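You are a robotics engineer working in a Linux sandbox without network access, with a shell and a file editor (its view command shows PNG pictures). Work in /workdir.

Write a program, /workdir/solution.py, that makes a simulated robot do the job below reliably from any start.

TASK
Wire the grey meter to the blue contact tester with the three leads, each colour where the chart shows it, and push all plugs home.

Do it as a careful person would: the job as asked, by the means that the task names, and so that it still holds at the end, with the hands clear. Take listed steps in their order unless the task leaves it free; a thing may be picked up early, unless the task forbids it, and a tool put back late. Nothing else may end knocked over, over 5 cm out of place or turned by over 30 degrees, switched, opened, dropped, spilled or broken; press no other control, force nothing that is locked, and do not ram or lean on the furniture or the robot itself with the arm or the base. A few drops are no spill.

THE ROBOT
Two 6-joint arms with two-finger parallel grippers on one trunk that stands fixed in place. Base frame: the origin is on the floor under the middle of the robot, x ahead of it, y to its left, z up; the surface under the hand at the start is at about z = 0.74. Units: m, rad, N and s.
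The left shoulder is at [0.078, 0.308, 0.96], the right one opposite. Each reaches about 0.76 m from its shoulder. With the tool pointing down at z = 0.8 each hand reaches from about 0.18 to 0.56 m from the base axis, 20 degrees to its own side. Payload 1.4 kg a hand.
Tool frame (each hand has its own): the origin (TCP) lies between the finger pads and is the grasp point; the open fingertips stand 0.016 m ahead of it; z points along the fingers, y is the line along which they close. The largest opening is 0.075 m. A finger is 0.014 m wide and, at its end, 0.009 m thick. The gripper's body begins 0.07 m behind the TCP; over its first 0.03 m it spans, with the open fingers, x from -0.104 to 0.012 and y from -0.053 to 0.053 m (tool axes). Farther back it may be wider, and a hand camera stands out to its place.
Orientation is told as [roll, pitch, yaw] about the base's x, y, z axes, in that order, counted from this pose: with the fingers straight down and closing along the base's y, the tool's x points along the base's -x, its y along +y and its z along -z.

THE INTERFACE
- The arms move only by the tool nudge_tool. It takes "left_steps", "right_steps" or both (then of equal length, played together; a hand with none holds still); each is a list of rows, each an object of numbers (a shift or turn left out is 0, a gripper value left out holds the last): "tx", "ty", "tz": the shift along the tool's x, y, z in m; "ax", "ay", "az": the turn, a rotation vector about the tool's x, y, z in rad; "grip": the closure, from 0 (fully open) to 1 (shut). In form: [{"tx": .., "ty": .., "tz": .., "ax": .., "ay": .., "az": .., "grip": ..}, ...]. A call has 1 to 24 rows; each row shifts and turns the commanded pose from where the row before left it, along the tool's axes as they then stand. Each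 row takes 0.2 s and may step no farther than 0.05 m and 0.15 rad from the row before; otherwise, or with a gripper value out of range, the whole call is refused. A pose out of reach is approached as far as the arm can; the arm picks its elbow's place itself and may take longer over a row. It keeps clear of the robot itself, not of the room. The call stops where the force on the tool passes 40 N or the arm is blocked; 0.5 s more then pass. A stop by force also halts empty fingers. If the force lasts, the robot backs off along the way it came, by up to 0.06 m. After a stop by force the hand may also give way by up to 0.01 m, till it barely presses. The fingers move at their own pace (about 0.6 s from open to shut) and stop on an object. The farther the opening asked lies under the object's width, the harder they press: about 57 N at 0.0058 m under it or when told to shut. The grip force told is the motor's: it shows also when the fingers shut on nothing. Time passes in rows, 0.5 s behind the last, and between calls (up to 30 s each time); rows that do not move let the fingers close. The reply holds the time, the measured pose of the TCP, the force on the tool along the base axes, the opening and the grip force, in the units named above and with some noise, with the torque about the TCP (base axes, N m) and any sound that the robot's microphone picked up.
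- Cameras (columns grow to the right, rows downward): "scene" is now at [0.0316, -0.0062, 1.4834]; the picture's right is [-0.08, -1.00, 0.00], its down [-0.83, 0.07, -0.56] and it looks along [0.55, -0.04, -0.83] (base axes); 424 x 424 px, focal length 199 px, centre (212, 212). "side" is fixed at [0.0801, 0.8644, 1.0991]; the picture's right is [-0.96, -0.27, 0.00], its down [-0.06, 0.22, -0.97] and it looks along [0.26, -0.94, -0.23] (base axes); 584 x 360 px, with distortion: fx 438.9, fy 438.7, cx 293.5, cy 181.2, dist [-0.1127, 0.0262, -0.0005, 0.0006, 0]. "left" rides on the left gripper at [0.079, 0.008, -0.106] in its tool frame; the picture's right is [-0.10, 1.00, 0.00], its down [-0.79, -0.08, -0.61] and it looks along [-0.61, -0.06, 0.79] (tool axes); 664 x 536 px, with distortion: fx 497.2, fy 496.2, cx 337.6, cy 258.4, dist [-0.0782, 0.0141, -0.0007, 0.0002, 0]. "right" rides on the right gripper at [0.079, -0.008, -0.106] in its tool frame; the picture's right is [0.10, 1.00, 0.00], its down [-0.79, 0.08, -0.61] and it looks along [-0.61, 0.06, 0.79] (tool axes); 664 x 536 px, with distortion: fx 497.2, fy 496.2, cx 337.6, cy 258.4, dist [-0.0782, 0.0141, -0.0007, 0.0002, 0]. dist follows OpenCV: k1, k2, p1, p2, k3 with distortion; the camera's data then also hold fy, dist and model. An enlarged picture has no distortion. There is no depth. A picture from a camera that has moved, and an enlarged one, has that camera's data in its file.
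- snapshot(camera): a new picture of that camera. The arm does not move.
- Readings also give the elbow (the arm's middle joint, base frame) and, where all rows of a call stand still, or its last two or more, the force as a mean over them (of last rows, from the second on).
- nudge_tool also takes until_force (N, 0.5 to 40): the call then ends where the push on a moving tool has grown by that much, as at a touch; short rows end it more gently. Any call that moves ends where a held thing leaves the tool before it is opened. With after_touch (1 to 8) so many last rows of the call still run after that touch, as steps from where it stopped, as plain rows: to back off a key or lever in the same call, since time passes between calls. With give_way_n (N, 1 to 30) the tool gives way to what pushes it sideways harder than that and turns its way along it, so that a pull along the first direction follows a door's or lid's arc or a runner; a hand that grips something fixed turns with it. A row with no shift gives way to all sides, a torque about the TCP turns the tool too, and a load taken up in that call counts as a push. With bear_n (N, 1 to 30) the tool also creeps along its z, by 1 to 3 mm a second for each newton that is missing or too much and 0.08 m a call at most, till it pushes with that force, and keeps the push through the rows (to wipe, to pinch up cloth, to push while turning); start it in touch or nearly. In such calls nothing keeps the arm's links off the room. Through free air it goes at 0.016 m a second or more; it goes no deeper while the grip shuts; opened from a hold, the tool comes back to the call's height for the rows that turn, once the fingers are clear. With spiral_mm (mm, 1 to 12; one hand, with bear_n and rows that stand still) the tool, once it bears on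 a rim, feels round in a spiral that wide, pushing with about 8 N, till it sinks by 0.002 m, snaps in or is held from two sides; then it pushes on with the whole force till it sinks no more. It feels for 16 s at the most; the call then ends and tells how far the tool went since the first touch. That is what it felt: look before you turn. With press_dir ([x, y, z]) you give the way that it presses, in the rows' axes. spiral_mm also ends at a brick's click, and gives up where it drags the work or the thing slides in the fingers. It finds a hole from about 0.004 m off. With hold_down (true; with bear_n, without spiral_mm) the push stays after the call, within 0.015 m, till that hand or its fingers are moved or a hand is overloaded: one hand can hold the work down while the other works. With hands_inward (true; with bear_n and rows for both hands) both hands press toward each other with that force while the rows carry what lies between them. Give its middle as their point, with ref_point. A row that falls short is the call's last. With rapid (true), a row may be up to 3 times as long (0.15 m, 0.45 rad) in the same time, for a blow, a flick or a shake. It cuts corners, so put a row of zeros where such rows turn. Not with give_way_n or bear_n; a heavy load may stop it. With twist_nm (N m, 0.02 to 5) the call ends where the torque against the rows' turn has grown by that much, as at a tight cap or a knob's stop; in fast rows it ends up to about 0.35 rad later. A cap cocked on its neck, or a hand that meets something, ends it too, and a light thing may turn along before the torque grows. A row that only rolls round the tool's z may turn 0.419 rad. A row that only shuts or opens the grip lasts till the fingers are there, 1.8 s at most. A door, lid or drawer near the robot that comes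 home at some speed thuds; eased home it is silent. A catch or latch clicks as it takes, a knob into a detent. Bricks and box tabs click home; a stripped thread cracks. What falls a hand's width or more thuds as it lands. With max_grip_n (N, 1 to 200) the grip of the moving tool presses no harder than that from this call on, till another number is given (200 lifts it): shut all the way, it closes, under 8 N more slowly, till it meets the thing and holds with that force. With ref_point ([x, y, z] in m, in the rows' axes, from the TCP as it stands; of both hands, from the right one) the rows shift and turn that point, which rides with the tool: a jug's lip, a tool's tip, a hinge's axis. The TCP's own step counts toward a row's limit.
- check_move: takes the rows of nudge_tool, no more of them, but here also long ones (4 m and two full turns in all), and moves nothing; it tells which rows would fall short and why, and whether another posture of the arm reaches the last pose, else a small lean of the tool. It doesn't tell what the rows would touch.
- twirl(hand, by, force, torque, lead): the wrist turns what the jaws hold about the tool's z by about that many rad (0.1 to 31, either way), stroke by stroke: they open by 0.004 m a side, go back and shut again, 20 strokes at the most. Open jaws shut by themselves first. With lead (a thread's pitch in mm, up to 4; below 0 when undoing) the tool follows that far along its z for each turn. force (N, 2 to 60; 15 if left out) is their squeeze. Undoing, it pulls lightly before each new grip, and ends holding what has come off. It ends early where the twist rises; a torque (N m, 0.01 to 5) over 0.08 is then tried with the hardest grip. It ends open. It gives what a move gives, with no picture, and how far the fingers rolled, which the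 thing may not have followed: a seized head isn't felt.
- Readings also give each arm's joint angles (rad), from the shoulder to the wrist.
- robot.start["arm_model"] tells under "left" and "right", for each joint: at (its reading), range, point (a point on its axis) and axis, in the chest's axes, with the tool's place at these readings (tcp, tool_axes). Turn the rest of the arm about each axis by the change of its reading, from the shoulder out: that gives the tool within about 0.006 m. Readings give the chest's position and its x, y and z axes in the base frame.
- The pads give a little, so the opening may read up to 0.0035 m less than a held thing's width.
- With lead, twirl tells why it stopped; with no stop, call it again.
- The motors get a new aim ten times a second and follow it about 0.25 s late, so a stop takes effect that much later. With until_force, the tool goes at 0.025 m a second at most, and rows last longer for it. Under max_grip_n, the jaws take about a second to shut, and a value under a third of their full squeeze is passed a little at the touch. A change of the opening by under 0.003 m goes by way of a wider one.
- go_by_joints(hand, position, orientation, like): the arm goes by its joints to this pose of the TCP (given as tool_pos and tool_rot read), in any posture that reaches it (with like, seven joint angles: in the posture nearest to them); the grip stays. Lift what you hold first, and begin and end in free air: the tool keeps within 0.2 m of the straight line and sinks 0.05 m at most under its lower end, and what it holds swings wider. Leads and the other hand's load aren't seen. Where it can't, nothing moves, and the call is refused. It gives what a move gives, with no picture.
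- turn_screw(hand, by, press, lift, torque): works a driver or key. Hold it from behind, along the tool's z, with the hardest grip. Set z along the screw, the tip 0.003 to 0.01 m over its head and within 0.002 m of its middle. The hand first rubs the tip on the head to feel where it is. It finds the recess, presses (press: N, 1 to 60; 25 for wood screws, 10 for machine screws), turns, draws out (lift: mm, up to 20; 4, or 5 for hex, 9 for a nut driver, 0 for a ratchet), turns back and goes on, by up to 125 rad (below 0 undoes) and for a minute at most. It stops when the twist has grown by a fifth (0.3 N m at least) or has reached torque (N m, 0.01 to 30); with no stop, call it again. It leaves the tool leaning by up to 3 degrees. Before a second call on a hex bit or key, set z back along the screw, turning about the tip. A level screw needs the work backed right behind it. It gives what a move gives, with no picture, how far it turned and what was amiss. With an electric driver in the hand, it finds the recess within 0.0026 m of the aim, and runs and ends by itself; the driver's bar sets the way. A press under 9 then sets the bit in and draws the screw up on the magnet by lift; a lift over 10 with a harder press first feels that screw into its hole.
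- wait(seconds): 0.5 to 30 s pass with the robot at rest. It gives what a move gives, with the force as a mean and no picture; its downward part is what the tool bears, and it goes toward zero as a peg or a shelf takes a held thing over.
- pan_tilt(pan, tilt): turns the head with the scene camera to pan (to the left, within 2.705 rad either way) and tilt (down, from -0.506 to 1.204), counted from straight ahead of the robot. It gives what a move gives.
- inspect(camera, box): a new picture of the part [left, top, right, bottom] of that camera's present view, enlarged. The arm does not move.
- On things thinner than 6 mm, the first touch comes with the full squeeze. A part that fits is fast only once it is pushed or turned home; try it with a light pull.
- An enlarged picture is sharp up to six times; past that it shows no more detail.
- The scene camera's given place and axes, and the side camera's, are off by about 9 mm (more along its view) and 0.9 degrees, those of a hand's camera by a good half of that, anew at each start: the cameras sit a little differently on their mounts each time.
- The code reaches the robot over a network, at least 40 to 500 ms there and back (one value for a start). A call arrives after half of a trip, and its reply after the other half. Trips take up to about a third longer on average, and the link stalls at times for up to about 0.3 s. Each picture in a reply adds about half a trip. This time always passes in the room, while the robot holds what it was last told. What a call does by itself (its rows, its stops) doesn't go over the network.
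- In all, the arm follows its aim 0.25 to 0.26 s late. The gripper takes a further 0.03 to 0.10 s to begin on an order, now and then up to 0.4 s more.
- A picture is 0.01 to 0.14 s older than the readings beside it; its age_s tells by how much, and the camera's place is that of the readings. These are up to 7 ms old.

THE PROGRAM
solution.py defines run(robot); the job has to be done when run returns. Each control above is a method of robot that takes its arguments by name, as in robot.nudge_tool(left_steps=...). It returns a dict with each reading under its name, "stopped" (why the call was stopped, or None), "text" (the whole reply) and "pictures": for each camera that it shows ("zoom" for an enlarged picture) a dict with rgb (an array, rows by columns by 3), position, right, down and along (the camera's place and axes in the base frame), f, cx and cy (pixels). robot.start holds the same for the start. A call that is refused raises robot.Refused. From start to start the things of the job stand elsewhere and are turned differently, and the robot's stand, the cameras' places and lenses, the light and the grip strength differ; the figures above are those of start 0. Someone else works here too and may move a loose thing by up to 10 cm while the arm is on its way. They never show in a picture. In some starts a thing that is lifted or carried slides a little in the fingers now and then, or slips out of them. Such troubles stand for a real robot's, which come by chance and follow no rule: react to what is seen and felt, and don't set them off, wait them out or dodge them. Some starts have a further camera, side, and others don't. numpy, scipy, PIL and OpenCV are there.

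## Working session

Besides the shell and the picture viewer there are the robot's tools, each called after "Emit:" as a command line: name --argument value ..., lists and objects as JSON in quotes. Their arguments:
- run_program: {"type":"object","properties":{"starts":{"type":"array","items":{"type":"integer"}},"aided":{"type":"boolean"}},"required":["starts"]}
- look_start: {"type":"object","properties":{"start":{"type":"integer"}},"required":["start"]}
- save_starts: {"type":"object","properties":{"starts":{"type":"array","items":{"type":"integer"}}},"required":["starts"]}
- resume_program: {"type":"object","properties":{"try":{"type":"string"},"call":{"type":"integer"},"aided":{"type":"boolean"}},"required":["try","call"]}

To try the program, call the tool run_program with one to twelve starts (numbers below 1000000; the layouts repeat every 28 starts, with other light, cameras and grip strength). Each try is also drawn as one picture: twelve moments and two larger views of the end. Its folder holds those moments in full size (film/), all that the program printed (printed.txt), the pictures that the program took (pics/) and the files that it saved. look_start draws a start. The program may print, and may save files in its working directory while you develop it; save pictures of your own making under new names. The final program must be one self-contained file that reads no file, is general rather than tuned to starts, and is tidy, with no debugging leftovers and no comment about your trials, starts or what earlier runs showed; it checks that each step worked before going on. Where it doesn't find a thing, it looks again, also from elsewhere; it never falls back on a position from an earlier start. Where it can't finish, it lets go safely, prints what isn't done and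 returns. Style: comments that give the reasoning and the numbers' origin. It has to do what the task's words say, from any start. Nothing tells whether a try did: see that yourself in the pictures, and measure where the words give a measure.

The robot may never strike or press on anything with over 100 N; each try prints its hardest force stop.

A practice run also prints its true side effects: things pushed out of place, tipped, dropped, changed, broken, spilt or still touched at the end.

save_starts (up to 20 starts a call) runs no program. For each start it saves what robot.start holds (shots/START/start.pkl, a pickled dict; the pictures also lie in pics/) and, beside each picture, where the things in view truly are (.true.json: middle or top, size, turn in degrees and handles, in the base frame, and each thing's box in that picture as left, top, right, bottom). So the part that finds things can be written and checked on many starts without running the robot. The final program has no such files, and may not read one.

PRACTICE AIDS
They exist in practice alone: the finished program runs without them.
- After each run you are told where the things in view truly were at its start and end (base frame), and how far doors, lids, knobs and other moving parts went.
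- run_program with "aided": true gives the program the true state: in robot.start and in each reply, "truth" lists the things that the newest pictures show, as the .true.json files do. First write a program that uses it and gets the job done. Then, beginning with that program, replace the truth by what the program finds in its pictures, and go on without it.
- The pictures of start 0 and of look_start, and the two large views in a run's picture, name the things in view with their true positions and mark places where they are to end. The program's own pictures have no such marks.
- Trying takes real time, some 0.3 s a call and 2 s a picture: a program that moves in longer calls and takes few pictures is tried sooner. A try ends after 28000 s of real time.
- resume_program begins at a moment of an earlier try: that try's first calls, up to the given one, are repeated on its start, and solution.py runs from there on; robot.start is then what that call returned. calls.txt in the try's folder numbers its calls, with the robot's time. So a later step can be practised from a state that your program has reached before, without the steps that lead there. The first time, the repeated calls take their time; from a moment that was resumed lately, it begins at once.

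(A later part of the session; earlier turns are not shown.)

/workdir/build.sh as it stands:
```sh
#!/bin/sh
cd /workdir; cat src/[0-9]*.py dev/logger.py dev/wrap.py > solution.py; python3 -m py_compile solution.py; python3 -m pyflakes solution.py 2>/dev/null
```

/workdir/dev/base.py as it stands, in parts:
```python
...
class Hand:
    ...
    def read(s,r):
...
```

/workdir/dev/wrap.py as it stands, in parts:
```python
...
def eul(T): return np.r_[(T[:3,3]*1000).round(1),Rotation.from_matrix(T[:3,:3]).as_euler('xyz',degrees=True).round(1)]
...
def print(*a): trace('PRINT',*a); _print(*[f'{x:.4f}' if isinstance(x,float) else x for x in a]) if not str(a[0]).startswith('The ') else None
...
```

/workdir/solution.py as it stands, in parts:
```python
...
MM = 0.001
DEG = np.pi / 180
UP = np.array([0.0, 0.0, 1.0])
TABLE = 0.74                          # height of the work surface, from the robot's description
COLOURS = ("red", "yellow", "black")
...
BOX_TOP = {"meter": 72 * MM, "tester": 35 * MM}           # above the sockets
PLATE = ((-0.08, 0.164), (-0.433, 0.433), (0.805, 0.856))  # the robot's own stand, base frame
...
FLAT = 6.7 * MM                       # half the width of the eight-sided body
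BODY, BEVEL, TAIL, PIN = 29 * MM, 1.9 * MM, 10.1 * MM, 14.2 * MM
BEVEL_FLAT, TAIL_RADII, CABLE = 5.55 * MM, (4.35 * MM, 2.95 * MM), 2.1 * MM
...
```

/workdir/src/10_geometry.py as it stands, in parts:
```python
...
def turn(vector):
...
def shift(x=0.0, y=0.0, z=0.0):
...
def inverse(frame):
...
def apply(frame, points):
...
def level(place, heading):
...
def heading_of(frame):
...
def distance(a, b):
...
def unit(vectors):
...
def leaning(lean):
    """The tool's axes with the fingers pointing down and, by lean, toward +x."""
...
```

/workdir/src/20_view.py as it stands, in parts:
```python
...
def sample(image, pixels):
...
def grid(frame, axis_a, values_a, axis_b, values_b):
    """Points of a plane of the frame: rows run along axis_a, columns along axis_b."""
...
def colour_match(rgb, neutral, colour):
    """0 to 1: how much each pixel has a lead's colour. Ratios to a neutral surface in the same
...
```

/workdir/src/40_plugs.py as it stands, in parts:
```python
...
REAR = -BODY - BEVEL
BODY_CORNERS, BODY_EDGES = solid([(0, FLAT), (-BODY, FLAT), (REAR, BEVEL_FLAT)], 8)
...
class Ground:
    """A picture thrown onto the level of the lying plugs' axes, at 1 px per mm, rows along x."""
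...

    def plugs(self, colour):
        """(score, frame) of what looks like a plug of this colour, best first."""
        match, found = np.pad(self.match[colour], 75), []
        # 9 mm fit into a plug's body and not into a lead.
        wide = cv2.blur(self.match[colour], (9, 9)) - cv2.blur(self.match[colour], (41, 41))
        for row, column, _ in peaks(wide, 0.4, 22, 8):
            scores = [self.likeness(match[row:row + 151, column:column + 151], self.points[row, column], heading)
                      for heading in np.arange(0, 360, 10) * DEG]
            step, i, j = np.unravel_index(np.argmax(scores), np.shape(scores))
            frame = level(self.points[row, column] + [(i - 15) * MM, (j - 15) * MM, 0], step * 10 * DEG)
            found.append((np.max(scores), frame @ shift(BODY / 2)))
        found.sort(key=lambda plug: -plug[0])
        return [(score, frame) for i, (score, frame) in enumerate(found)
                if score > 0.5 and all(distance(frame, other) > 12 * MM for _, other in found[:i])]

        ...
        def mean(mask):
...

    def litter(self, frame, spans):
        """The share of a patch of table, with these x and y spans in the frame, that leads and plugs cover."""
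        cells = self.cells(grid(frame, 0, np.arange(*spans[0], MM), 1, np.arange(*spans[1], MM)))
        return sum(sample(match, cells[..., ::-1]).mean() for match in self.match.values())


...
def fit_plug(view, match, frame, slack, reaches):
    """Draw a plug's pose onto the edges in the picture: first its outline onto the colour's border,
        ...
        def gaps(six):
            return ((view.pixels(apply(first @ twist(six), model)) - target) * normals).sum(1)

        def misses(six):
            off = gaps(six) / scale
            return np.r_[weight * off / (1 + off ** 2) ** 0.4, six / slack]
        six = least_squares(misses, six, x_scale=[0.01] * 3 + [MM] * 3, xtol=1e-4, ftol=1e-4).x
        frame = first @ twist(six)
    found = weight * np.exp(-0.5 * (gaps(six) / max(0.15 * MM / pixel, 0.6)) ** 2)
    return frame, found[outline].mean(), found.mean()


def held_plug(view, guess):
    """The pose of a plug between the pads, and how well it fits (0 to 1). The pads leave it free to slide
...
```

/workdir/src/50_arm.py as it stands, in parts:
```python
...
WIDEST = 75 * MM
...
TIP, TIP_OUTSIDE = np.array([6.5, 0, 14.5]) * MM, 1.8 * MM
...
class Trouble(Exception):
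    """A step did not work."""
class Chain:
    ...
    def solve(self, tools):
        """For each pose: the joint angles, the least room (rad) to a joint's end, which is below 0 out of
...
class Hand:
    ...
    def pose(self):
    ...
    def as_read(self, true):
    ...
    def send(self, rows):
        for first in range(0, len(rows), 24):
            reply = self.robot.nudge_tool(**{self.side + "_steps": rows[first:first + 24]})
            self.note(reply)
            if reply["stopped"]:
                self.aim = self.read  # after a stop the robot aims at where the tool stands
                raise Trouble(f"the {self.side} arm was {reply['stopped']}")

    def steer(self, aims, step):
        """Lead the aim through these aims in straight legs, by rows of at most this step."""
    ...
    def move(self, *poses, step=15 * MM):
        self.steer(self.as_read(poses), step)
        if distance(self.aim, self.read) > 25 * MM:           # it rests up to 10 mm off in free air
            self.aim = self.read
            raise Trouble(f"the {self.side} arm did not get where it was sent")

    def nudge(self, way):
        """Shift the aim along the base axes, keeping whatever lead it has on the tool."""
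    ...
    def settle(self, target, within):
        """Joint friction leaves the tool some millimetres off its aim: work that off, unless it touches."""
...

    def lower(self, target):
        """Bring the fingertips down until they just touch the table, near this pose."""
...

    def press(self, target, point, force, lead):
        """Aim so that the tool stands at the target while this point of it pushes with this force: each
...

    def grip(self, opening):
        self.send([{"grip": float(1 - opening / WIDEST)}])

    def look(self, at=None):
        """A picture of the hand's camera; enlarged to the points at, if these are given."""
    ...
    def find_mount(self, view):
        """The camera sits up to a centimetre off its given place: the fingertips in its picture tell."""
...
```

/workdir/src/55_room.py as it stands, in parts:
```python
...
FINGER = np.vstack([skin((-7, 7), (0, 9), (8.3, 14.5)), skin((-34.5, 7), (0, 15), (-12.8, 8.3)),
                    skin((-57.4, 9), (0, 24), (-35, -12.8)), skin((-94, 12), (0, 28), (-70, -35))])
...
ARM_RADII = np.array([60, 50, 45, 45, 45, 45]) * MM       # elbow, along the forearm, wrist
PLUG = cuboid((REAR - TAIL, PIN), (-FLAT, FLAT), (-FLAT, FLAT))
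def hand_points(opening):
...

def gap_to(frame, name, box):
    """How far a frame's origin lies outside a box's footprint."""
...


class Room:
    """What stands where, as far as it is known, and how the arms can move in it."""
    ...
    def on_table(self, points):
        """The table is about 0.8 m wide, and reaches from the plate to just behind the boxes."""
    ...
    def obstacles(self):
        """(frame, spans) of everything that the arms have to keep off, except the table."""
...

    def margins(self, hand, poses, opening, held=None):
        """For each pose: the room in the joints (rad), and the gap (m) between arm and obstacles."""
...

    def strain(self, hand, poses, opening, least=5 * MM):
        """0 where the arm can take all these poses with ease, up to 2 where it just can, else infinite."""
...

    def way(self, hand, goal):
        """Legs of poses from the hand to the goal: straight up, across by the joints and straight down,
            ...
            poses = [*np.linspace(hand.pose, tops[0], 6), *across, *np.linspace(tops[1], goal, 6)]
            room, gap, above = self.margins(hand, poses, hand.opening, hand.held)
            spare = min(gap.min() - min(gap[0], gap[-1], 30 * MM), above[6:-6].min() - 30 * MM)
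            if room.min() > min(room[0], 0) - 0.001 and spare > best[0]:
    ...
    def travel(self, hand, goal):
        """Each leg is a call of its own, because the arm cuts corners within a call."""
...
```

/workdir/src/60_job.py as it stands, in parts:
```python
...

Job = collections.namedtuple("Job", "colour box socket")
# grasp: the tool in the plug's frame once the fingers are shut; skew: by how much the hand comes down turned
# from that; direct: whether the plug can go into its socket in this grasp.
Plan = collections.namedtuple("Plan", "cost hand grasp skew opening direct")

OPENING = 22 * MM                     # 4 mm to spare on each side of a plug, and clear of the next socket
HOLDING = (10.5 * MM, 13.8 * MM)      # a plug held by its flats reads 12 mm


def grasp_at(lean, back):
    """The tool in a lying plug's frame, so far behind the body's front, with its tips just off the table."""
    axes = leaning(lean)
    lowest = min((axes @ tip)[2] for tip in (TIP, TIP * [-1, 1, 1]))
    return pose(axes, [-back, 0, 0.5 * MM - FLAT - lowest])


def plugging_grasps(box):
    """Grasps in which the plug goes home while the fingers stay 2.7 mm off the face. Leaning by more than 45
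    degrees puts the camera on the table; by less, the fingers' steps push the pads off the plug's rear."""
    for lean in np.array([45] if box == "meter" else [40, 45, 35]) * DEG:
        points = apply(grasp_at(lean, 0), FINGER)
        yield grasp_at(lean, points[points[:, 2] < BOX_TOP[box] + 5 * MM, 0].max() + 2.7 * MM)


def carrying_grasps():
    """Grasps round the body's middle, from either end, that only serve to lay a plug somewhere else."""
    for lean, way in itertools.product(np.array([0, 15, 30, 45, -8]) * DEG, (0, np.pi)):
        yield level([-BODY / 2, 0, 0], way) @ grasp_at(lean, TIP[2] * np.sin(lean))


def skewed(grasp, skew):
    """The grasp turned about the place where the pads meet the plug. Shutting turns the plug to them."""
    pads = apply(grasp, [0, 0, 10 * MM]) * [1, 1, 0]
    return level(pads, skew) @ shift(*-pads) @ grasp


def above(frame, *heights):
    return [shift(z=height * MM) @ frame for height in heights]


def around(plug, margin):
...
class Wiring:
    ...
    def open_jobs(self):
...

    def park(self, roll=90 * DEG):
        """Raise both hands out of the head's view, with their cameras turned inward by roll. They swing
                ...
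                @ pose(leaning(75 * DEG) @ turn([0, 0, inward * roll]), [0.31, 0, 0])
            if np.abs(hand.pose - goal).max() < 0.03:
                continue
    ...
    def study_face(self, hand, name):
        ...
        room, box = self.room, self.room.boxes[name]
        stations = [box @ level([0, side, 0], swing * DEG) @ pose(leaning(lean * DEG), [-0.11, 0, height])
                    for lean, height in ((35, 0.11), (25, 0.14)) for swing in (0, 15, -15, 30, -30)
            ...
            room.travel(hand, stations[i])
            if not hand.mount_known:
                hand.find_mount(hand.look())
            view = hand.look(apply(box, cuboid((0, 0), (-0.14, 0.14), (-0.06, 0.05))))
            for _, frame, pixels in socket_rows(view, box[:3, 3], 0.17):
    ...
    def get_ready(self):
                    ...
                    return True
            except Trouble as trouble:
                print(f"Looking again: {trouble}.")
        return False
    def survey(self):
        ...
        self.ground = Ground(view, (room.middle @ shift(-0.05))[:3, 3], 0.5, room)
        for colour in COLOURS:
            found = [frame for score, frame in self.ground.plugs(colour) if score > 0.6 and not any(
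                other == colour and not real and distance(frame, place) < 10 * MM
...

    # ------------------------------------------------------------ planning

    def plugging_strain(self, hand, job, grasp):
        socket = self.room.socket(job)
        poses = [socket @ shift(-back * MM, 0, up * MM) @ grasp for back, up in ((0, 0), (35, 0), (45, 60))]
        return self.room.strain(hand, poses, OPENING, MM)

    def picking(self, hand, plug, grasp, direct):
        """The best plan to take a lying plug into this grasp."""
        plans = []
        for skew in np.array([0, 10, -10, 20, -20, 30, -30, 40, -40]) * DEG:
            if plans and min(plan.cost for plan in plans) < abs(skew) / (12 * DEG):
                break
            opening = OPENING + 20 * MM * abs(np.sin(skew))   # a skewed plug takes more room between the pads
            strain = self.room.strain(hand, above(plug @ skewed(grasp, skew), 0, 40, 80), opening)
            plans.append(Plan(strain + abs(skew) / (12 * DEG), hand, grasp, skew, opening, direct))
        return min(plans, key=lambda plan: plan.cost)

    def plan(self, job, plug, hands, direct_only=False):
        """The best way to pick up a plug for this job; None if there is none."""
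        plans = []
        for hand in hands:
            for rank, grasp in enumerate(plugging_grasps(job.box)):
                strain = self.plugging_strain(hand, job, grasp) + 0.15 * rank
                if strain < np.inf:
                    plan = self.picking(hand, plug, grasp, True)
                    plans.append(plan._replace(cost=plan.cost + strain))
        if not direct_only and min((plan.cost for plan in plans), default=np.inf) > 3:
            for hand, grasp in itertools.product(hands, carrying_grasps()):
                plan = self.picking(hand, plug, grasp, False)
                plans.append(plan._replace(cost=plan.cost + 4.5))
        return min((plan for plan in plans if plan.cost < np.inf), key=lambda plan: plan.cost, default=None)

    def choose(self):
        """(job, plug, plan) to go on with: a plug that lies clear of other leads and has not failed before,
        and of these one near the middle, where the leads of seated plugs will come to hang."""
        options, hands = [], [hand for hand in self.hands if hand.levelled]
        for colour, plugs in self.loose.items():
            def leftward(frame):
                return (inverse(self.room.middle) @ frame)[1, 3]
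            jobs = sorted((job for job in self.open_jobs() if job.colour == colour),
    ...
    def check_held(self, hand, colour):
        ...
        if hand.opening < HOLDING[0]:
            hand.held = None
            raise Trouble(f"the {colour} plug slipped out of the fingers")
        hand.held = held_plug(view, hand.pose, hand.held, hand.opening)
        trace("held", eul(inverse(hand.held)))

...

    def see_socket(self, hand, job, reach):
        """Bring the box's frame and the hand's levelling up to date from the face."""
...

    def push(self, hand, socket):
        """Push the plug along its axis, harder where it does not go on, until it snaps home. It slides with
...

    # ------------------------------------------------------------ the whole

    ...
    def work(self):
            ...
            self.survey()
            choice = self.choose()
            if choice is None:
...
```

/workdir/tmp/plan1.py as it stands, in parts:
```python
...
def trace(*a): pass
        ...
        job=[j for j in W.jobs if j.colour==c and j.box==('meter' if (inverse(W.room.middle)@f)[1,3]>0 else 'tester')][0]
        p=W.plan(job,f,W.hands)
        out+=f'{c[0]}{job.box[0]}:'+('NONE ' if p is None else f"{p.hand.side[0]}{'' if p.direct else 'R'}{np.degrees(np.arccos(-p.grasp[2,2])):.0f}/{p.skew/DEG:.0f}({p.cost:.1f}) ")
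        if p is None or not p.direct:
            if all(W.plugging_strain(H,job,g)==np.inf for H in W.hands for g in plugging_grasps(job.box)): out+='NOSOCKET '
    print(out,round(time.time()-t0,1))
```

View /workdir/tmp/a.png

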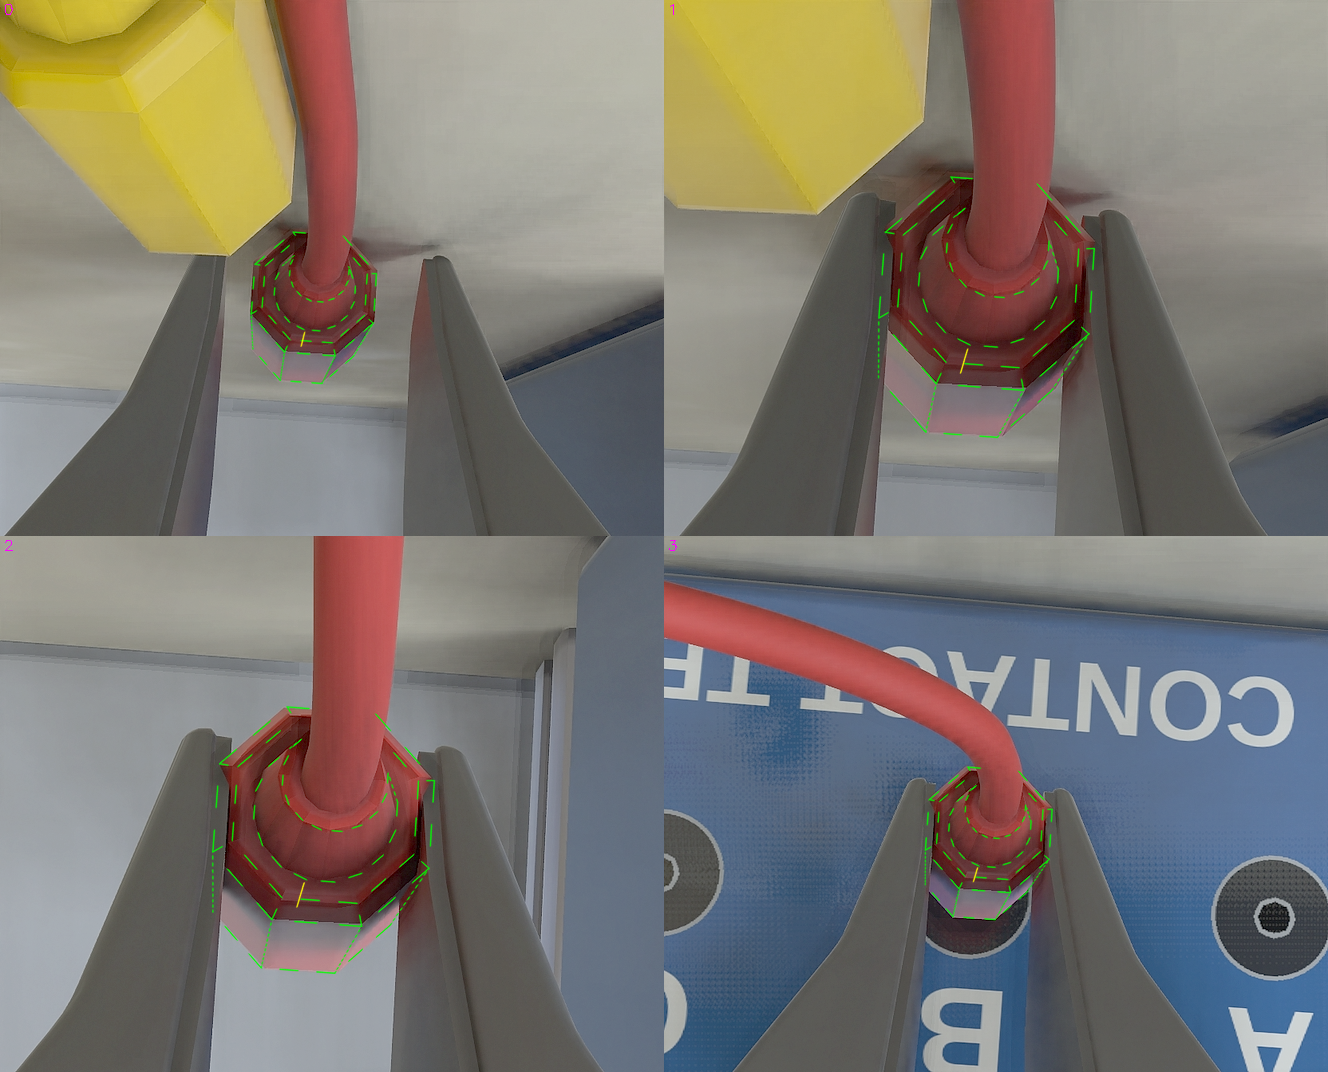

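```bash
cd /workdir && python3 - <<'E'
p='/workdir/src/40_plugs.py'; s=open(p).read()
s=s.replace('''    def plugs(self, colour):
        """(score, frame) of what looks like a plug of this colour, best first."""''','''    def plugs(self, colour, headings=np.arange(0, 360, 10) * DEG):
        """(score, frame) of what looks like a plug of this colour, best first."""''')
s=s.replace('''                      for heading in np.arange(0, 360, 10) * DEG]''','''                      for heading in headings]''')
s=s.replace("0], step * 10 * DEG)","0], headings[step])")
s=s.replace('''    def litter(self''','''    def lead_at(self, colour, frames):
        """Of these frames, the one behind which 15 mm of lead of this colour lie; None if there is none."""
        line = np.arange(-15, 1)[:, None] * [MM, 0, 0]
        cells = self.cells(np.array([apply(frame, line) for frame in frames]))
        scores = sample(cv2.blur(self.match[colour], (3, 3)), cells[..., ::-1]).mean(1)
        return frames[scores.argmax()] if scores.max() > 0.25 else None

    def lead(self, colour, plug):
        """Frames 10 mm apart along the first 0.2 m of a plug's lead, x toward the plug."""
        frames = [plug @ shift(REAR - TAIL, 0, CABLE - FLAT)]
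        while len(frames) < 20:
            frame = self.lead_at(colour, [frames[-1] @ level([0, side * MM, 0], bend * DEG)
                                          for bend in range(-40, 41, 10) for side in (0, -2, 2)])
            if frame is None:
                break
            frames.append(frame @ shift(-10 * MM))
        return frames[1:]

    def litter(self''')
s=s.replace('''    def litter(self, frame, spans):
        """The share of a patch of table, with these x and y spans in the frame, that leads and plugs cover."""
        cells = self.cells(grid(frame, 0, np.arange(*spans[0], MM), 1, np.arange(*spans[1], MM)))''','''    def litter(self, frame, lengths, widths):
        """The share of a patch of table, with these spans (mm) in the frame, that leads and plugs cover."""
        cells = self.cells(grid(frame, 0, np.arange(*lengths) * MM, 1, np.arange(*widths) * MM))''')
open(p,'w').write(s)

p='/workdir/src/50_arm.py'; s=open(p).read()
s=s.replace('''            if reply["stopped"]:
                self.aim = self.read  # after a stop the robot aims at where the tool stands
                raise Trouble(f"the {self.side} arm was {reply['stopped']}")''','''            if reply["stopped"] or "out of reach" in reply["text"]:
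                self.aim = self.read  # the robot now aims at where the tool stands
                raise Trouble(f"the {self.side} arm was {reply['stopped'] or 'sent out of reach'}")''')
s=s.replace('''        if distance(self.aim, self.read) > 25 * MM:           # it rests up to 10 mm off in free air
            self.aim = self.read
            raise Trouble(f"the {self.side} arm did not get where it was sent")''','''        # In free air the tool rests up to 10 mm off its aim. More means that the robot has held the aim back.
        if distance(self.aim, self.read) > 12 * MM:
            self.aim = self.read
            self.steer(self.as_read(poses[-1:]), step)
            if distance(self.aim, self.read) > 20 * MM:
                self.aim = self.read
                raise Trouble(f"the {self.side} arm did not get where it was sent")''')
a=s.index('    def lower(self'); b=s.index('    def press(')
s=s[:a]+'''    def lower(self, target, spare=0.5 * MM):
        """Feel for the table, which should lie this far under the hand at the target, and rise by as much.
        Returns how far above the target the hand then stands."""
        touch = shift(z=-spare) @ target
        self.settle(shift(z=15 * MM) @ touch, 2 * MM)
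        self.settle(shift(z=3.5 * MM) @ touch, 0.7 * MM)
        free = min(self.force[2], 2)
        for _ in range(10):
            miss = touch[:3, 3] - self.pose[:3, 3]
            if miss[2] > 2.5 * MM or self.force[2] > free + 5:
                break
            self.nudge([*0.5 * miss[:2], -MM])
        high = self.pose[2, 3] - touch[2, 3]
        self.nudge(spare * UP)
        if spare > MM:
            self.settle(shift(z=high) @ target, 0.7 * MM)
        return high

'''+s[b:]
s=s.replace('''        self.send([{"grip": float(1 - opening / WIDEST)}])''','''        if opening == 0 or abs(opening - self.opening) > 3 * MM:      # a smaller change goes by a wider opening
            self.send([{"grip": float(1 - opening / WIDEST)}])''')
open(p,'w').write(s)

p='/workdir/src/55_room.py'; s=open(p).read()
a=s.index('def gap_to'); b=s.index('class Room')
s=s[:a]+'''def outside(points, frame, spans):
    """How far points lie outside a cuboid (at least); below 0 inside it."""
    local, (low, high) = apply(inverse(frame), points), np.transpose(spans)
    x, y, z = np.moveaxis(np.maximum(low - local, local - high), -1, 0)
    return np.maximum(np.maximum(x, y), z)


'''+s[b:]
a=s.index('    def margins'); b=s.index('    def strain')
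s=s[:a]+'''    def gaps(self, points):
        return np.min([outside(points, *obstacle) for obstacle in self.obstacles()], axis=0)

    def in_sight(self, eye, point):
        return self.gaps(np.linspace(point, eye, 60)[:-6]).min() > 5 * MM

    def margins(self, hand, poses, opening, held=None):
        """For each pose: the room in the joints (rad), the gap (m) between arm and obstacles, and the
        arm's height over the table."""
        def placed(frames):
            return points @ frames[:, :3, :3].transpose(0, 2, 1) + frames[:, None, :3, 3]
        poses, points = np.asarray(poses), hand_points(opening)
        if held is not None:
            points = np.vstack([points, apply(held, PLUG)])
        _, room, links = hand.chain.solve(hand.as_read(poses))
        # The robot keeps off its plate by its own readings, so the hand must be clear as read too.
        gap = np.min([self.gaps(placed(poses)).min(1), (self.gaps(links) - ARM_RADII).min(1),
                      outside(placed(hand.as_read(poses)), np.eye(4), PLATE).min(1) + 2 * MM], axis=0)
        return room, gap, placed(poses)[..., 2].min(1) - TABLE

'''+s[b:]
s=s.replace('''    def way(self, hand, goal):''','''    def easiest(self, hand, stations, least):
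        """The stations that the hand can take, the easiest first; among equals the earlier."""
        strains = [self.strain(hand, [station], hand.opening, least) + 0.02 * i for i, station in enumerate(stations)]
        return [stations[i] for i in np.argsort(strains) if strains[i] < np.inf]

    def lookouts(self, hand, point, heading):
        """Poses in which the hand's camera shows this point of the table in the middle of the half of its
        picture that the fingers leave free. That is 66 degrees down when the fingers hang straight."""
        stations = []
        for swing, height, lean in itertools.product(np.array([0, 25, -25, 50, -50, 90, -90, 140, -140]) * DEG,
                                                     (0.075, 0.135), np.array([20, 0, 35]) * DEG):
            eye = leaning(lean) @ hand.mount[:3, 3]
            back = (height + eye[2]) / np.tan(66 * DEG - lean) + eye[0]
            station = level(point, heading + swing) @ pose(leaning(lean), [-back, 0, height])
            if self.in_sight((station @ hand.mount)[:3, 3], point):
                stations.append(station)
        return self.easiest(hand, stations, 12 * MM)

    def way(self, hand, goal):''')
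s=s.replace("above = self.margins","heights = self.margins").replace("above[6:-6]","heights[6:-6]")
open(p,'w').write(s)

p='/workdir/src/60_job.py'; s=open(p).read()
a=s.index('Job = collections'); b=s.index('def skewed')
s=s[:a]+'''Job = collections.namedtuple("Job", "colour box socket")
# kind: "plug" if the plug can go into its socket as it is taken, "carry" if it must be laid somewhere else
# first, "drag" if only its lead can be taken. thing: the frame of the plug or of that piece of lead. grasp: the
# tool in that frame once the fingers are shut. skew: by how much the hand comes down turned from that.
Plan = collections.namedtuple("Plan", "cost kind hand thing grasp skew opening")

OPENING = 22 * MM                     # 4 mm to spare on each side of a plug, and clear of the next socket
HOLDING = (10.5 * MM, 13.8 * MM)      # a plug held by its flats reads 12 mm


def tip_height(tool):
    return apply(tool, [TIP, TIP * [-1, 1, 1]])[:, 2].min()


def grasp_at(lean, back, depth=FLAT - 0.5 * MM):
    """The tool in a plug's frame, so far behind the body's front, with its tips this deep under the axis."""
    return pose(leaning(lean), [-back, 0, -depth - tip_height(pose(leaning(lean)))])


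def overhang(grasp, box):
    """How far the fingers stand out ahead of the plug's body, under the height of this box's top."""
    points = apply(grasp, FINGER)
    return points[points[:, 2] < BOX_TOP[box] + MM, 0].max()


def plugging_grasps(box):
    """(drawback, grasp) for plugging in. The fingers are wide, so the hand has to lean for the plug to go
    home with them 2.7 mm off the face; by more than 45 degrees, the camera would lie on the table. Where the
    plate is in the camera's way, a steep hand with a shallow grip passes over both the plate and the low
    tester, and sets the pin in half way."""
    for drawback, lean in [(0, 45)] if box == "meter" else [(0, 40), (0.15, 45), (0.3, 35)]:
        yield drawback, grasp_at(lean * DEG, overhang(grasp_at(lean * DEG, 0), box) + 2.7 * MM)
    for drawback, lean in [] if box == "meter" else [(1.5, 18), (1.6, 15), (1.8, 12)]:
        yield drawback, grasp_at(lean * DEG, 29 * MM, 3 * MM)


def carrying_grasps(back, depth):
    """Grasps from either end that only serve to move a plug, with the pads this far behind its front."""
    for lean, way in itertools.product(np.array([15, 0, 30, 45, -8]) * DEG, (0, np.pi)):
        yield level([-back, 0, 0], way) @ grasp_at(lean, TIP[2] * np.sin(lean), depth)


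'''+s[b:]

a=s.index('        stations = [box @ level([0, side'); b=s.index('            if not hand.mount_known:\n                hand.find_mount(hand.look())\n            view')
s=s[:a]+'''        stations = room.easiest(hand, [
            box @ level([0, side, 0], swing * DEG) @ pose(leaning(lean * DEG), [-back, 0, height])
            for lean, back, height in ((35, 0.11, 0.11), (25, 0.11, 0.14), (15, 0.06, 0.11))
            for swing in (0, 15, -15, 30, -30) for side in (0, 0.04, -0.04)], 20 * MM)
        if not stations:
            return None
        for station in stations[:3]:
            room.travel(hand, station)
'''+s[b:]

a=s.index('    # ------------------------------------------------------------ planning'); b=s.index('    def see_socket')
s=s[:a]+'''    # ------------------------------------------------------------ planning

    def able(self):
        return [hand for hand in self.hands if hand.levelled]

    def plugging_strain(self, hand, job, grasp):
        socket, deepest = self.room.socket(job), max(overhang(grasp, job.box) + 2.7 * MM, 0)
        return self.room.strain(hand, [socket @ shift(-back, 0, up) @ grasp for back, up in
                                       ((deepest, 0), (30 * MM, 0), (35 * MM, 40 * MM))], OPENING, 1.5 * MM)

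    def picking(self, kind, hand, thing, grasp, cost):
        """The best plan to take a lying thing into this grasp."""
        best = Plan(np.inf, kind, hand, thing, grasp, 0.0, OPENING)
        for skew in np.array([0, 10, -10, 20, -20, 30, -30, 40, -40]) * DEG:
            least = cost + abs(skew) / (12 * DEG)
            if least < best.cost:
                opening = OPENING + 20 * MM * abs(np.sin(skew))       # a skewed plug takes more room
                strain = self.room.strain(hand, above(thing @ skewed(grasp, skew), 0, 25, 50), opening)
                best = min(best, best._replace(cost=least + strain, skew=skew, opening=opening), key=cost_of)
        return best

    def plan(self, job, plug, hands, kinds=("plug", "carry", "drag")):
        """The best way to get at a plug for this job; None if there is none. The fixed costs (4.5 and 7) stand
        for the further steps and risks of carrying and dragging."""
        plans = [Plan(np.inf, *[None] * 6)]
        for hand, (drawback, grasp) in itertools.product(hands, plugging_grasps(job.box)):
            cost = drawback + self.plugging_strain(hand, job, grasp) - 0.9    # the face is always near
            if cost < min(plans, key=cost_of).cost:
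                plans.append(self.picking("plug", hand, plug, grasp, cost))
        if "carry" in kinds and min(plans, key=cost_of).cost > 4.5:
            plans += [self.picking("carry", hand, plug, grasp, 4.5)
                      for hand in hands for grasp in carrying_grasps(BODY / 2, FLAT - 0.5 * MM)]
        for i, piece in enumerate(self.ground.lead(job.colour, plug) if "drag" in kinds else []):
            cost = 7 + 0.1 * i + 12 * self.litter_beside(piece, 0)
            if i >= 2 and cost < min(plans, key=cost_of).cost:
                plans += [self.picking("drag", hand, piece, grasp, cost)
                          for hand in hands for grasp in carrying_grasps(0, CABLE - 0.3 * MM)]
        best = min(plans, key=cost_of)
        return best if best.cost < np.inf else None

    def litter_beside(self, frame, middle):
        """How much other leads cover the table where the fingers come down beside this place (mm)."""
        return sum(self.ground.litter(frame, (middle - 15, middle + 15), span) for span in ((11, 22), (-22, -11)))

    def choose(self):
        """(job, plug, plan) to go on with: a plug that lies clear of other leads and has not failed before,
        and of these one near the middle, where the leads of seated plugs will come to hang. The left end of a
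        lead goes to the left box, so that no lead is looped."""
        def leftward(frame):
            return (inverse(self.room.middle) @ frame)[1, 3]
        options = []
        for colour, plugs in self.loose.items():
            jobs = sorted((job for job in self.open_jobs() if job.colour == colour),
                          key=lambda job: leftward(self.room.socket(job)))
            if len(plugs) == 1 and leftward(plugs[0]) > 0:
                jobs = jobs[-1:]
            for job, plug in zip(jobs, sorted(plugs, key=leftward)):
                failed = sum(distance(plug, place) < 30 * MM for _, place, _ in self.failures)
                plan = self.plan(job, plug, self.able())
                if plan is not None:
                    options.append((0.3 * plan.cost + 12 * self.litter_beside(plug, -25) + 2 * abs(leftward(plug))
                                    + 3 * failed, job, plug, plan))
        return min(options, key=cost_of)[1:] if options else None

    def best_place(self, job, places):
        """Of these (cost, plug's frame, poses that the hand must take for it, hand), the last pose for the
        place from which the plug is best taken up again. None if the hand reaches none."""
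        best = (np.inf, None)
        for cost, spot, poses, hand in sorted(places, key=cost_of):
            if cost < best[0] and self.room.gaps(apply(spot, PLUG)).min() > 20 * MM:
                cost += self.room.strain(hand, poses, OPENING)
                if cost < best[0]:
                    plan = self.plan(job, spot, self.able(), ("plug",))
                    best = min(best, (cost + (8 if plan is None else plan.cost), poses[-1]), key=cost_of)
        return best[1]

    # ------------------------------------------------------------ picking and laying down

    def look_down(self, hand, point, heading):
        stations = self.room.lookouts(hand, point, heading)
        if not stations:
            raise Trouble(f"the {hand.side} hand cannot look there")
        self.room.travel(hand, stations[0])

    def see_plug(self, hand, colour, plug, reach, swing):
        """The pose of the lying plug that the hand's camera shows within reach (m) and swing (degrees) of this."""
        view, middle = hand.look(around(plug, reach)), plug @ shift(-BODY / 2)
        ground = Ground(view, middle[:3, 3], reach + 50 * MM, self.room)
        match = colour_match(view.rgb, ground.table, colour)
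        for _, frame in ground.plugs(colour, heading_of(plug) + np.arange(-swing, swing + 1, 10) * DEG):
            if distance(frame @ shift(-BODY / 2), middle) < 1.5 * reach:
                frame, outline = fit_plug(view, match, frame, [0.15, 0.1, 0.3, 0.03, 0.03, 0.012],
                                          np.array([4, 2.5, 1.2, 0.7, 0.5, 0.4]) * MM)
                trace("see", colour, eul(frame), outline)
                if outline > 0.4:
                    return level(frame[:3, 3], heading_of(frame))
        raise Trouble(f"the hand's camera does not show the {colour} plug")

    def search(self):
        """Look over the table with the hands for plugs that the head does not see, first where the plate or a
        box hides it from the head. True if one was found."""
        room, looked = self.room, []
        points = grid(shift(z=FLAT) @ room.middle, 0, np.arange(-0.3, 0.13, 0.04), 1, np.arange(-0.5, 0.5, 0.04))
        points = points[room.on_table(points) & (room.gaps(points + 0.07 * UP) > 8 * MM)]
        for point in sorted(points, key=lambda point: (room.in_sight(self.ground.eye, point), np.linalg.norm(point))):
            hand = min(self.able(), key=lambda hand: np.linalg.norm(hand.chain.points[0] - point))
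            bearing = np.arctan2(*(point - hand.chain.points[0])[1::-1])
            if any(np.linalg.norm(point - other) < 75 * MM for other in looked) \\
                    or not room.lookouts(hand, point, bearing):
                continue
            looked.append(point)
            self.park(but=hand)
            self.look_down(hand, point, bearing)
            ground = Ground(hand.look(), point, 0.15, room)
            if self.note_plugs(ground):
                return True
        return False

    def pick(self, job, plug, plan):
        """Take up the plug, after two closer looks. Returns the plan that was carried out."""
        hand, first = plan.hand, plug
        hand.grip(plan.opening)
        self.look_down(hand, apply(plug, [-BODY / 2, 0, 0]), heading_of(plug @ skewed(plan.grasp, plan.skew) @ AHEAD))
        self.failures.append((job.colour, first, False))
        plug = self.see_plug(hand, job.colour, plug, 45 * MM, 180)
        self.failures[-1] = (job.colour, first, True)
        plan = self.plan(job, plug, [hand], ("plug", "carry"))
        if plan is None:
            raise Trouble(f"the fingers have no room at the {job.colour} plug")
        hand.grip(plan.opening)
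        self.room.travel(hand, *above(plug @ skewed(plan.grasp, plan.skew), 30))
        plug = self.see_plug(hand, job.colour, plug, 18 * MM, 20)
        target = plug @ skewed(plan.grasp, plan.skew)
        trace("plan", plan.kind, plan.cost, plan.skew / DEG, eul(plan.grasp))
        if self.room.strain(hand, [target], plan.opening, 0) == np.inf:
            raise Trouble(f"the fingers have no room at the {job.colour} plug")
        high = hand.lower(target, tip_height(plan.grasp) + FLAT)
        hand.grip(0)
        trace("grip", high * 1000, hand.opening * 1000, hand.force)
        if not HOLDING[0] < hand.opening < HOLDING[1]:
            raise Trouble(f"the fingers did not get the {job.colour} plug by its flats")
        hand.held = inverse(shift(z=high) @ plan.grasp)
        hand.move(*above(hand.pose, 45))
        self.check_held(hand, job.colour)
        self.failures.pop()
        return plan

    def check_held(self, hand, colour):
        """Measure how the plug sits in the fingers; it may have slid or slipped out."""
        view = hand.look(around(hand.pose @ hand.held, 8 * MM))
        if hand.opening < HOLDING[0]:
            hand.held = None
            raise Trouble(f"the {colour} plug slipped out of the fingers")
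        guess = hand.pose @ hand.held
        plug, fit = held_plug(view, guess)
        trace("held", eul(inverse(guess) @ plug), eul(inverse(plug) @ hand.pose), fit)
        # The picture tells the distance from the camera only to 2 mm: take over no more than the excess.
        sight = unit(guess[:3, 3] - view.frame[:3, 3])
        farther = (plug @ shift(REAR) - guess @ shift(REAR))[:3, 3] @ sight
        hand.held = inverse(hand.pose) @ shift(*-sight * np.clip(farther, -2.5 * MM, 2.5 * MM)) @ plug

    def lay_down(self, hand, job):
        """Lay the held plug on a bare part of the table, from where it can be plugged in."""
        room, places = self.room, []
        lean = np.arctan2(hand.held[2, 0], abs(hand.held[0, 0]))
        for x, y, heading in itertools.product((-0.05, -0.08, -0.11), np.arange(-0.3, 0.31, 0.03), range(-60, 61, 20)):
            spot = room.middle @ level([x, y, FLAT], heading * DEG)
            # A plug that has slid in the fingers must not make the hand lean more than the camera allows.
            target = spot @ pose(turn([0, max(lean - 45 * DEG, 0), 0])) @ inverse(hand.held)
            lowest = min(tip_height(target), apply(target @ hand.held, BODY_CORNERS)[:, 2].min())
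            cost = 20 * self.ground.litter(spot, (-50, 15), (-25, 25)) + abs(heading) / 60 + 4 * distance(spot, hand.pose)
            places.append((cost, spot, above(shift(z=TABLE + 0.5 * MM - lowest) @ target, 35, 0), hand))
        target = self.best_place(job, places)
        if target is None:
            raise Trouble("there is no free place for the plug")
        room.travel(hand, *above(target, 35))
        hand.lower(target)
        self.release(hand)

    def release(self, hand):
        hand.grip(OPENING + 4 * MM)
        hand.held = None
        hand.move(*above(hand.pose, 35))

    def drag(self, job, plug, plan):
        """Draw a plug that the fingers cannot get at over the table by its lead, gently held."""
        hand, piece = plan.hand, plan.thing
        self.failures.append((job.colour, plug, True))
        hand.grip(plan.opening)
        self.look_down(hand, piece[:3, 3], heading_of(piece @ skewed(plan.grasp, plan.skew) @ AHEAD))
        ground = Ground(hand.look(around(piece @ shift(BODY / 2), 35 * MM)), piece[:3, 3], 60 * MM, self.room)
        piece = ground.lead_at(job.colour, [piece @ level([0, side * MM, 0], bend * DEG) @ shift(7 * MM)
                                            for side in range(-18, 19) for bend in range(-30, 31, 10)])
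        if piece is None:
            raise Trouble(f"the hand's camera does not show the {job.colour} lead")
        target, places = piece @ shift(-7 * MM) @ skewed(plan.grasp, plan.skew), []
        for length, bend in itertools.product(np.arange(0.04, 0.17, 0.02), np.arange(-75, 76, 15) * DEG):
            # The plug trails the hand, so it ends on the line from the hand to where it lies now.
            way = -length * turn(UP * bend) @ piece[:3, 0]
            end = piece[:3, 3] + way
            ahead = unit((plug[:3, 3] - end) * [1, 1, 0])
            spot = level(end + ahead * distance(plug, piece) + UP * (FLAT - CABLE), np.arctan2(ahead[1], ahead[0]))
            if self.room.on_table(end) and self.room.gaps(np.linspace(plug[:3, 3], spot[:3, 3], 9)).min() > 0:
                places.append((5 * length + abs(bend) + 10 * self.ground.litter(spot, (-40, -10), (-22, 22)), spot,
                               [shift(*way * share + UP * 5 * MM) @ target for share in (0.3, 0.6, 1)], hand))
        goal = self.best_place(job, places)
        if goal is None or self.room.strain(hand, [target], plan.opening, 0) == np.inf:
            raise Trouble(f"there is no room to draw the {job.colour} lead")
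        self.room.travel(hand, *above(target, 25))
        high = hand.lower(target, 0.3 * MM)
        hand.grip(2 * MM)
        trace("drag", high * 1000, hand.opening * 1000, eul(target), eul(goal))
        if not 2.3 * MM < hand.opening < 5.5 * MM:
            raise Trouble(f"the fingers did not get the {job.colour} lead alone")
        hand.move(*above(hand.pose, 5), shift(z=high) @ goal, step=10 * MM)
        self.release(hand)

    # ------------------------------------------------------------ plugging in

'''+s[b:]
s=s.replace('''def above(frame''','''AHEAD = pose(leaning(0))              # turns a tool's frame so that its x points ahead


def cost_of(option):
    return option[0]


def above(frame''')
a=s.index('    def push(self'); b=s.index('    # ------------------------------------------------------------ the whole')
s=s[:a]+'''    def push(self, hand, socket, deepest):
        """Push the plug along its axis, harder where it does not go on, until it snaps home or has come to the
        deepest place allowed. It slides with 5 to 10 N and snaps at about 14 N; at 31 N the box would slide.
        Returns whether it snapped, and where the body's front stands before the face (0 is home)."""
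        grasp, force, snapped = inverse(hand.held), 2, False
        lead = (hand.aim - hand.read)[:3, 3]
        depth = (inverse(socket) @ hand.pose @ hand.held)[0, 3]
        while not snapped and depth < deepest and max(force + 4, -hand.force @ socket[:3, 0]) < (22 if depth > ENTERED else 14):
            goal = socket @ shift(depth + MM)
            hand.press(goal @ grasp, goal[:3, 3], socket[:3, 0] * force, lead)
            place = (inverse(socket) @ hand.pose @ hand.held)[:3, 3]
            trace("push", force, place * 1000, socket[:3, :3].T @ hand.force, hand.heard)
            if place[0] < ENTERED:                            # not yet in the hole: keep the pin before it
                lead = lead - 0.5 * socket[:3, 1:3] @ place[1:]
            force += 1.5 * (place[0] - depth < 0.8 * MM)
            depth, snapped = place[0], "snap" in hand.heard
        goal = socket @ shift(depth)
        hand.press(goal @ grasp, goal[:3, 3], np.zeros(3), lead)
        trace("relax", (inverse(socket) @ hand.pose @ hand.held)[:3, 3] * 1000, socket[:3, :3].T @ hand.force)
        return snapped, depth

    def plug_in(self, hand, job):
        room = self.room

        def station(back, left=0.0, up=0.0):
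            return room.socket(job) @ shift(-back * MM, left * MM, up * MM) @ inverse(hand.held)
        room.travel(hand, station(35, up=40))
        if self.see_socket(hand, job, 20 * MM):
            room.travel(hand, station(35, up=40))
            self.see_socket(hand, job, 10 * MM)
        self.check_held(hand, job.colour)
        if room.strain(hand, [station(28), station(11)], hand.opening, 0) == np.inf:
            raise Trouble(f"the {job.colour} plug cannot go in as it is held")
        hand.move(station(28))
        self.see_socket(hand, job, 10 * MM)
        # The hole takes a pin from about 1.5 mm off. Should it stand on the rim, try round that place.
        for left, up in ((0, 0), (0, 0), (0, 1.5), (0, -1.5), (1.5, 0), (-1.5, 0)):
            hand.settle(station(21), MM)
            self.check_held(hand, job.colour)
            self.see_socket(hand, job, 6 * MM)
            hand.settle(station(17, left, up), 0.5 * MM)
            spare = -overhang(inverse(hand.held), job.box)
            socket = room.socket(job) @ shift(0, left * MM, up * MM)
            snapped, depth = self.push(hand, socket, 4 * MM if spare > 0 else spare - 1.5 * MM)
            if depth > ENTERED:
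                break
        else:
            hand.move(station(28))
            raise Trouble(f"the {job.colour} plug does not find its hole")
        for _ in range(2):
            if not snapped:
                # The fingers stand at the face: take the plug farther back, by its tail if need be.
                grasp = inverse(hand.held)
                grasp = shift(-max(overhang(grasp, job.box) + 5 * MM, 3 * MM)) @ grasp
                hand.grip(OPENING)
                hand.settle(socket @ shift(depth) @ grasp, 0.7 * MM)
                hand.grip(0)
                trace("regrip", hand.opening * 1000, eul(grasp))
                hand.held = inverse(grasp)
                snapped, depth = self.push(hand, socket, 4 * MM)
        hand.grip(OPENING)
        hand.held = None
        room.seated.add(job)
        hand.move(shift(*-12 * MM * socket[:3, 0] + 45 * MM * UP) @ hand.pose, step=10 * MM)
        print(f"The {job.colour} plug is in the {job.box}'s socket {job.socket + 1}.", snapped, depth)

'''+s[b:]
s=s.replace('''HOLDING = (10.5''','''ENTERED = 3 * MM - PIN                # with the body's front nearer the face than this, the pin is in its hole
HOLDING = (10.5''')
s=s.replace('''        hand.held = None
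        if hand.opening < OPENING - 2 * MM:
            hand.grip(OPENING)
''','''        if hand.opening < HOLDING[1] or hand.held is not None:
            self.release(hand)
''')
a=s.index('            choice = self.choose()'); b=s.index('            except Trouble as trouble:\n                print(f"Trying again')
s=s[:a]+'''            if not self.open_jobs():
                break
            choice = self.choose() or (self.search() and self.choose())
            if not choice:
                break
            job, plug, plan = choice
            trace("JOB", tuple(job), plan.hand.side, eul(plug), plan.kind, plan.cost)
            try:
                self.park(but=plan.hand)
                if plan.kind == "drag":
                    self.drag(job, plug, plan)
                elif self.pick(job, plug, plan).kind == "carry":
                    self.lay_down(plan.hand, job)
                else:
                    self.plug_in(plan.hand, job)
'''+s[b:]
s=s.replace("def park(self, roll=90 * DEG):","def park(self, roll=90 * DEG, but=None):").replace("if np.abs(hand.pose - goal).max() < 0.03:","if hand is but or np.abs(hand.pose - goal).max() < 0.1:")
a=s.index('        for colour in COLOURS:\n            found = [frame for score'); b=s.index('    # ------------------------------------------------------------ planning')
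s=s[:a]+'''        self.loose = {colour: [] for colour in COLOURS}
        self.note_plugs(self.ground)
        trace("loose", {colour: [eul(f)[[0, 1, 5]].round() for f in frames] for colour, frames in self.loose.items()})

    def note_plugs(self, ground):
        """Add the likeliest plugs of a picture to the loose ones, as far as any are missing. True if it added one."""
        before = sum(map(len, self.loose.values()))
        for colour, frames in self.loose.items():
            wanted = sum(job.colour == colour for job in self.open_jobs())
            known = [place for other, place, real in self.failures if other == colour and not real]
            for score, frame in ground.plugs(colour) if len(frames) < wanted else []:
                if score > 0.6 and len(frames) < wanted and all(distance(frame, place) > 10 * MM for place in known) \\
                        and all(distance(frame, other) > 35 * MM for other in frames):
                    frames.append(frame)
        return sum(map(len, self.loose.values())) > before

'''+s[b:]
open(p,'w').write(s)
p='/workdir/src/40_plugs.py'; s=open(p).read()
s=s.replace("return frame, found[outline].mean(), found.mean()","return frame, found[outline].mean()"); open(p,'w').write(s)
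E
sed -i "s/p=W.plan(job,f,W.hands)/p=W.plan(job,f,W.hands,('plug','carry'))/; s/'' if p.direct else 'R'/'' if p.kind=='plug' else 'R'/; s/not p.direct/p.kind!='plug'/; s/for g in plugging/for _,g in plugging/" tmp/plan1.py; python3 tmp/plan1.py | grep -E '^(1|3|8|16|20|24|27):'; ./build.sh
```

```text
1: bt:r40/20(2.3) bm:r45/0(-0.0) rt:r40/0(-0.0) rm:r45/0(-0.0) yt:rR30/-10(5.8) ym:r45/20(2.5)  0.7
3: bm:l45/40(3.9) bt:r40/0(0.7) rm:l45/0(-0.0) rt:r40/0(0.2) yt:r12/0(1.8) ym:l45/0(-0.0)  0.4
8: bm:l45/0(-0.0) bt:l45/-30(4.2) rm:l45/-20(2.6) rt:l45/-10(1.2) ym:l45/10(0.8) yt:NONE  0.4
16: bt:r40/0(0.6) bm:NONE rt:r18/20(3.7) rm:r45/0(0.7) yt:r18/30(4.5) ym:r45/0(-0.0)  0.8
20: bt:rR8/-40(8.6) bm:r45/0(-0.0) rm:r45/40(4.0) yt:rR30/-40(8.4) ym:r45/0(-0.0)  0.7
24: bt:r40/-10(1.5) bm:r45/0(1.0) rt:r40/0(-0.0) rm:r45/0(-0.0) yt:r18/20(3.9) ym:r45/0(-0.0)  0.2
27: bm:lR8/0(4.8) bt:l40/0(-0.0) rm:lR8/30(8.2) rt:r40/-10(1.6) ym:l45/0(0.5) yt:r40/0(-0.0)  0.8
```

Emit:
run_program --starts '[14]' --aided true

```text
start 14: the program ran to its end; ended at 947 s after 496 calls; force stops 0; side effects: none; picture: runs/014_start14/film.png
truly, at the start (base frame, m): black test lead middle [0.335, -0.039, 0.743]; black plug middle [0.418, 0.162, 0.747], turned -93.0 degrees; black plug middle [0.399, -0.248, 0.747], turned -93.0 degrees; yellow test lead middle [0.362, 0.07, 0.742]; yellow plug middle [0.481, 0.313, 0.747], turned -93.0 degrees; yellow plug middle [0.449, -0.186, 0.747], turned -94.0 degrees; red test lead middle [0.319, -0.036, 0.743]; red plug middle [0.452, 0.254, 0.747], turned -92.0 degrees; red plug middle [0.446, -0.333, 0.747], turned -91.0 degrees; grey meter middle [0.573, 0.082, 0.798], turned -87.0 degrees; blue contact tester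 middle [0.595, -0.152, 0.789], turned -91.0 degrees
truly, at the end (base frame, m): black test lead middle [0.38, -0.04, 0.756]; black plug middle [0.472, -0.077, 0.752], turned -155.0 degrees; black plug middle [0.51, -0.025, 0.787], turned -71.0 degrees; yellow test lead middle [0.421, -0.063, 0.771]; yellow plug middle [0.482, 0.058, 0.786], turned -70.0 degrees; yellow plug middle [0.514, -0.217, 0.787], turned -91.0 degrees; red test lead middle [0.33, -0.052, 0.756]; red plug middle [0.466, 0.099, 0.787], turned -70.0 degrees; red plug middle [0.516, -0.13, 0.787], turned -91.0 degrees; grey meter middle [0.564, 0.064, 0.798], turned -71.0 degrees
Trying again: the left arm did not get where it was sent.
Not done: the black plug is not in the tester's socket 1.
seated 5 cpu 149
```

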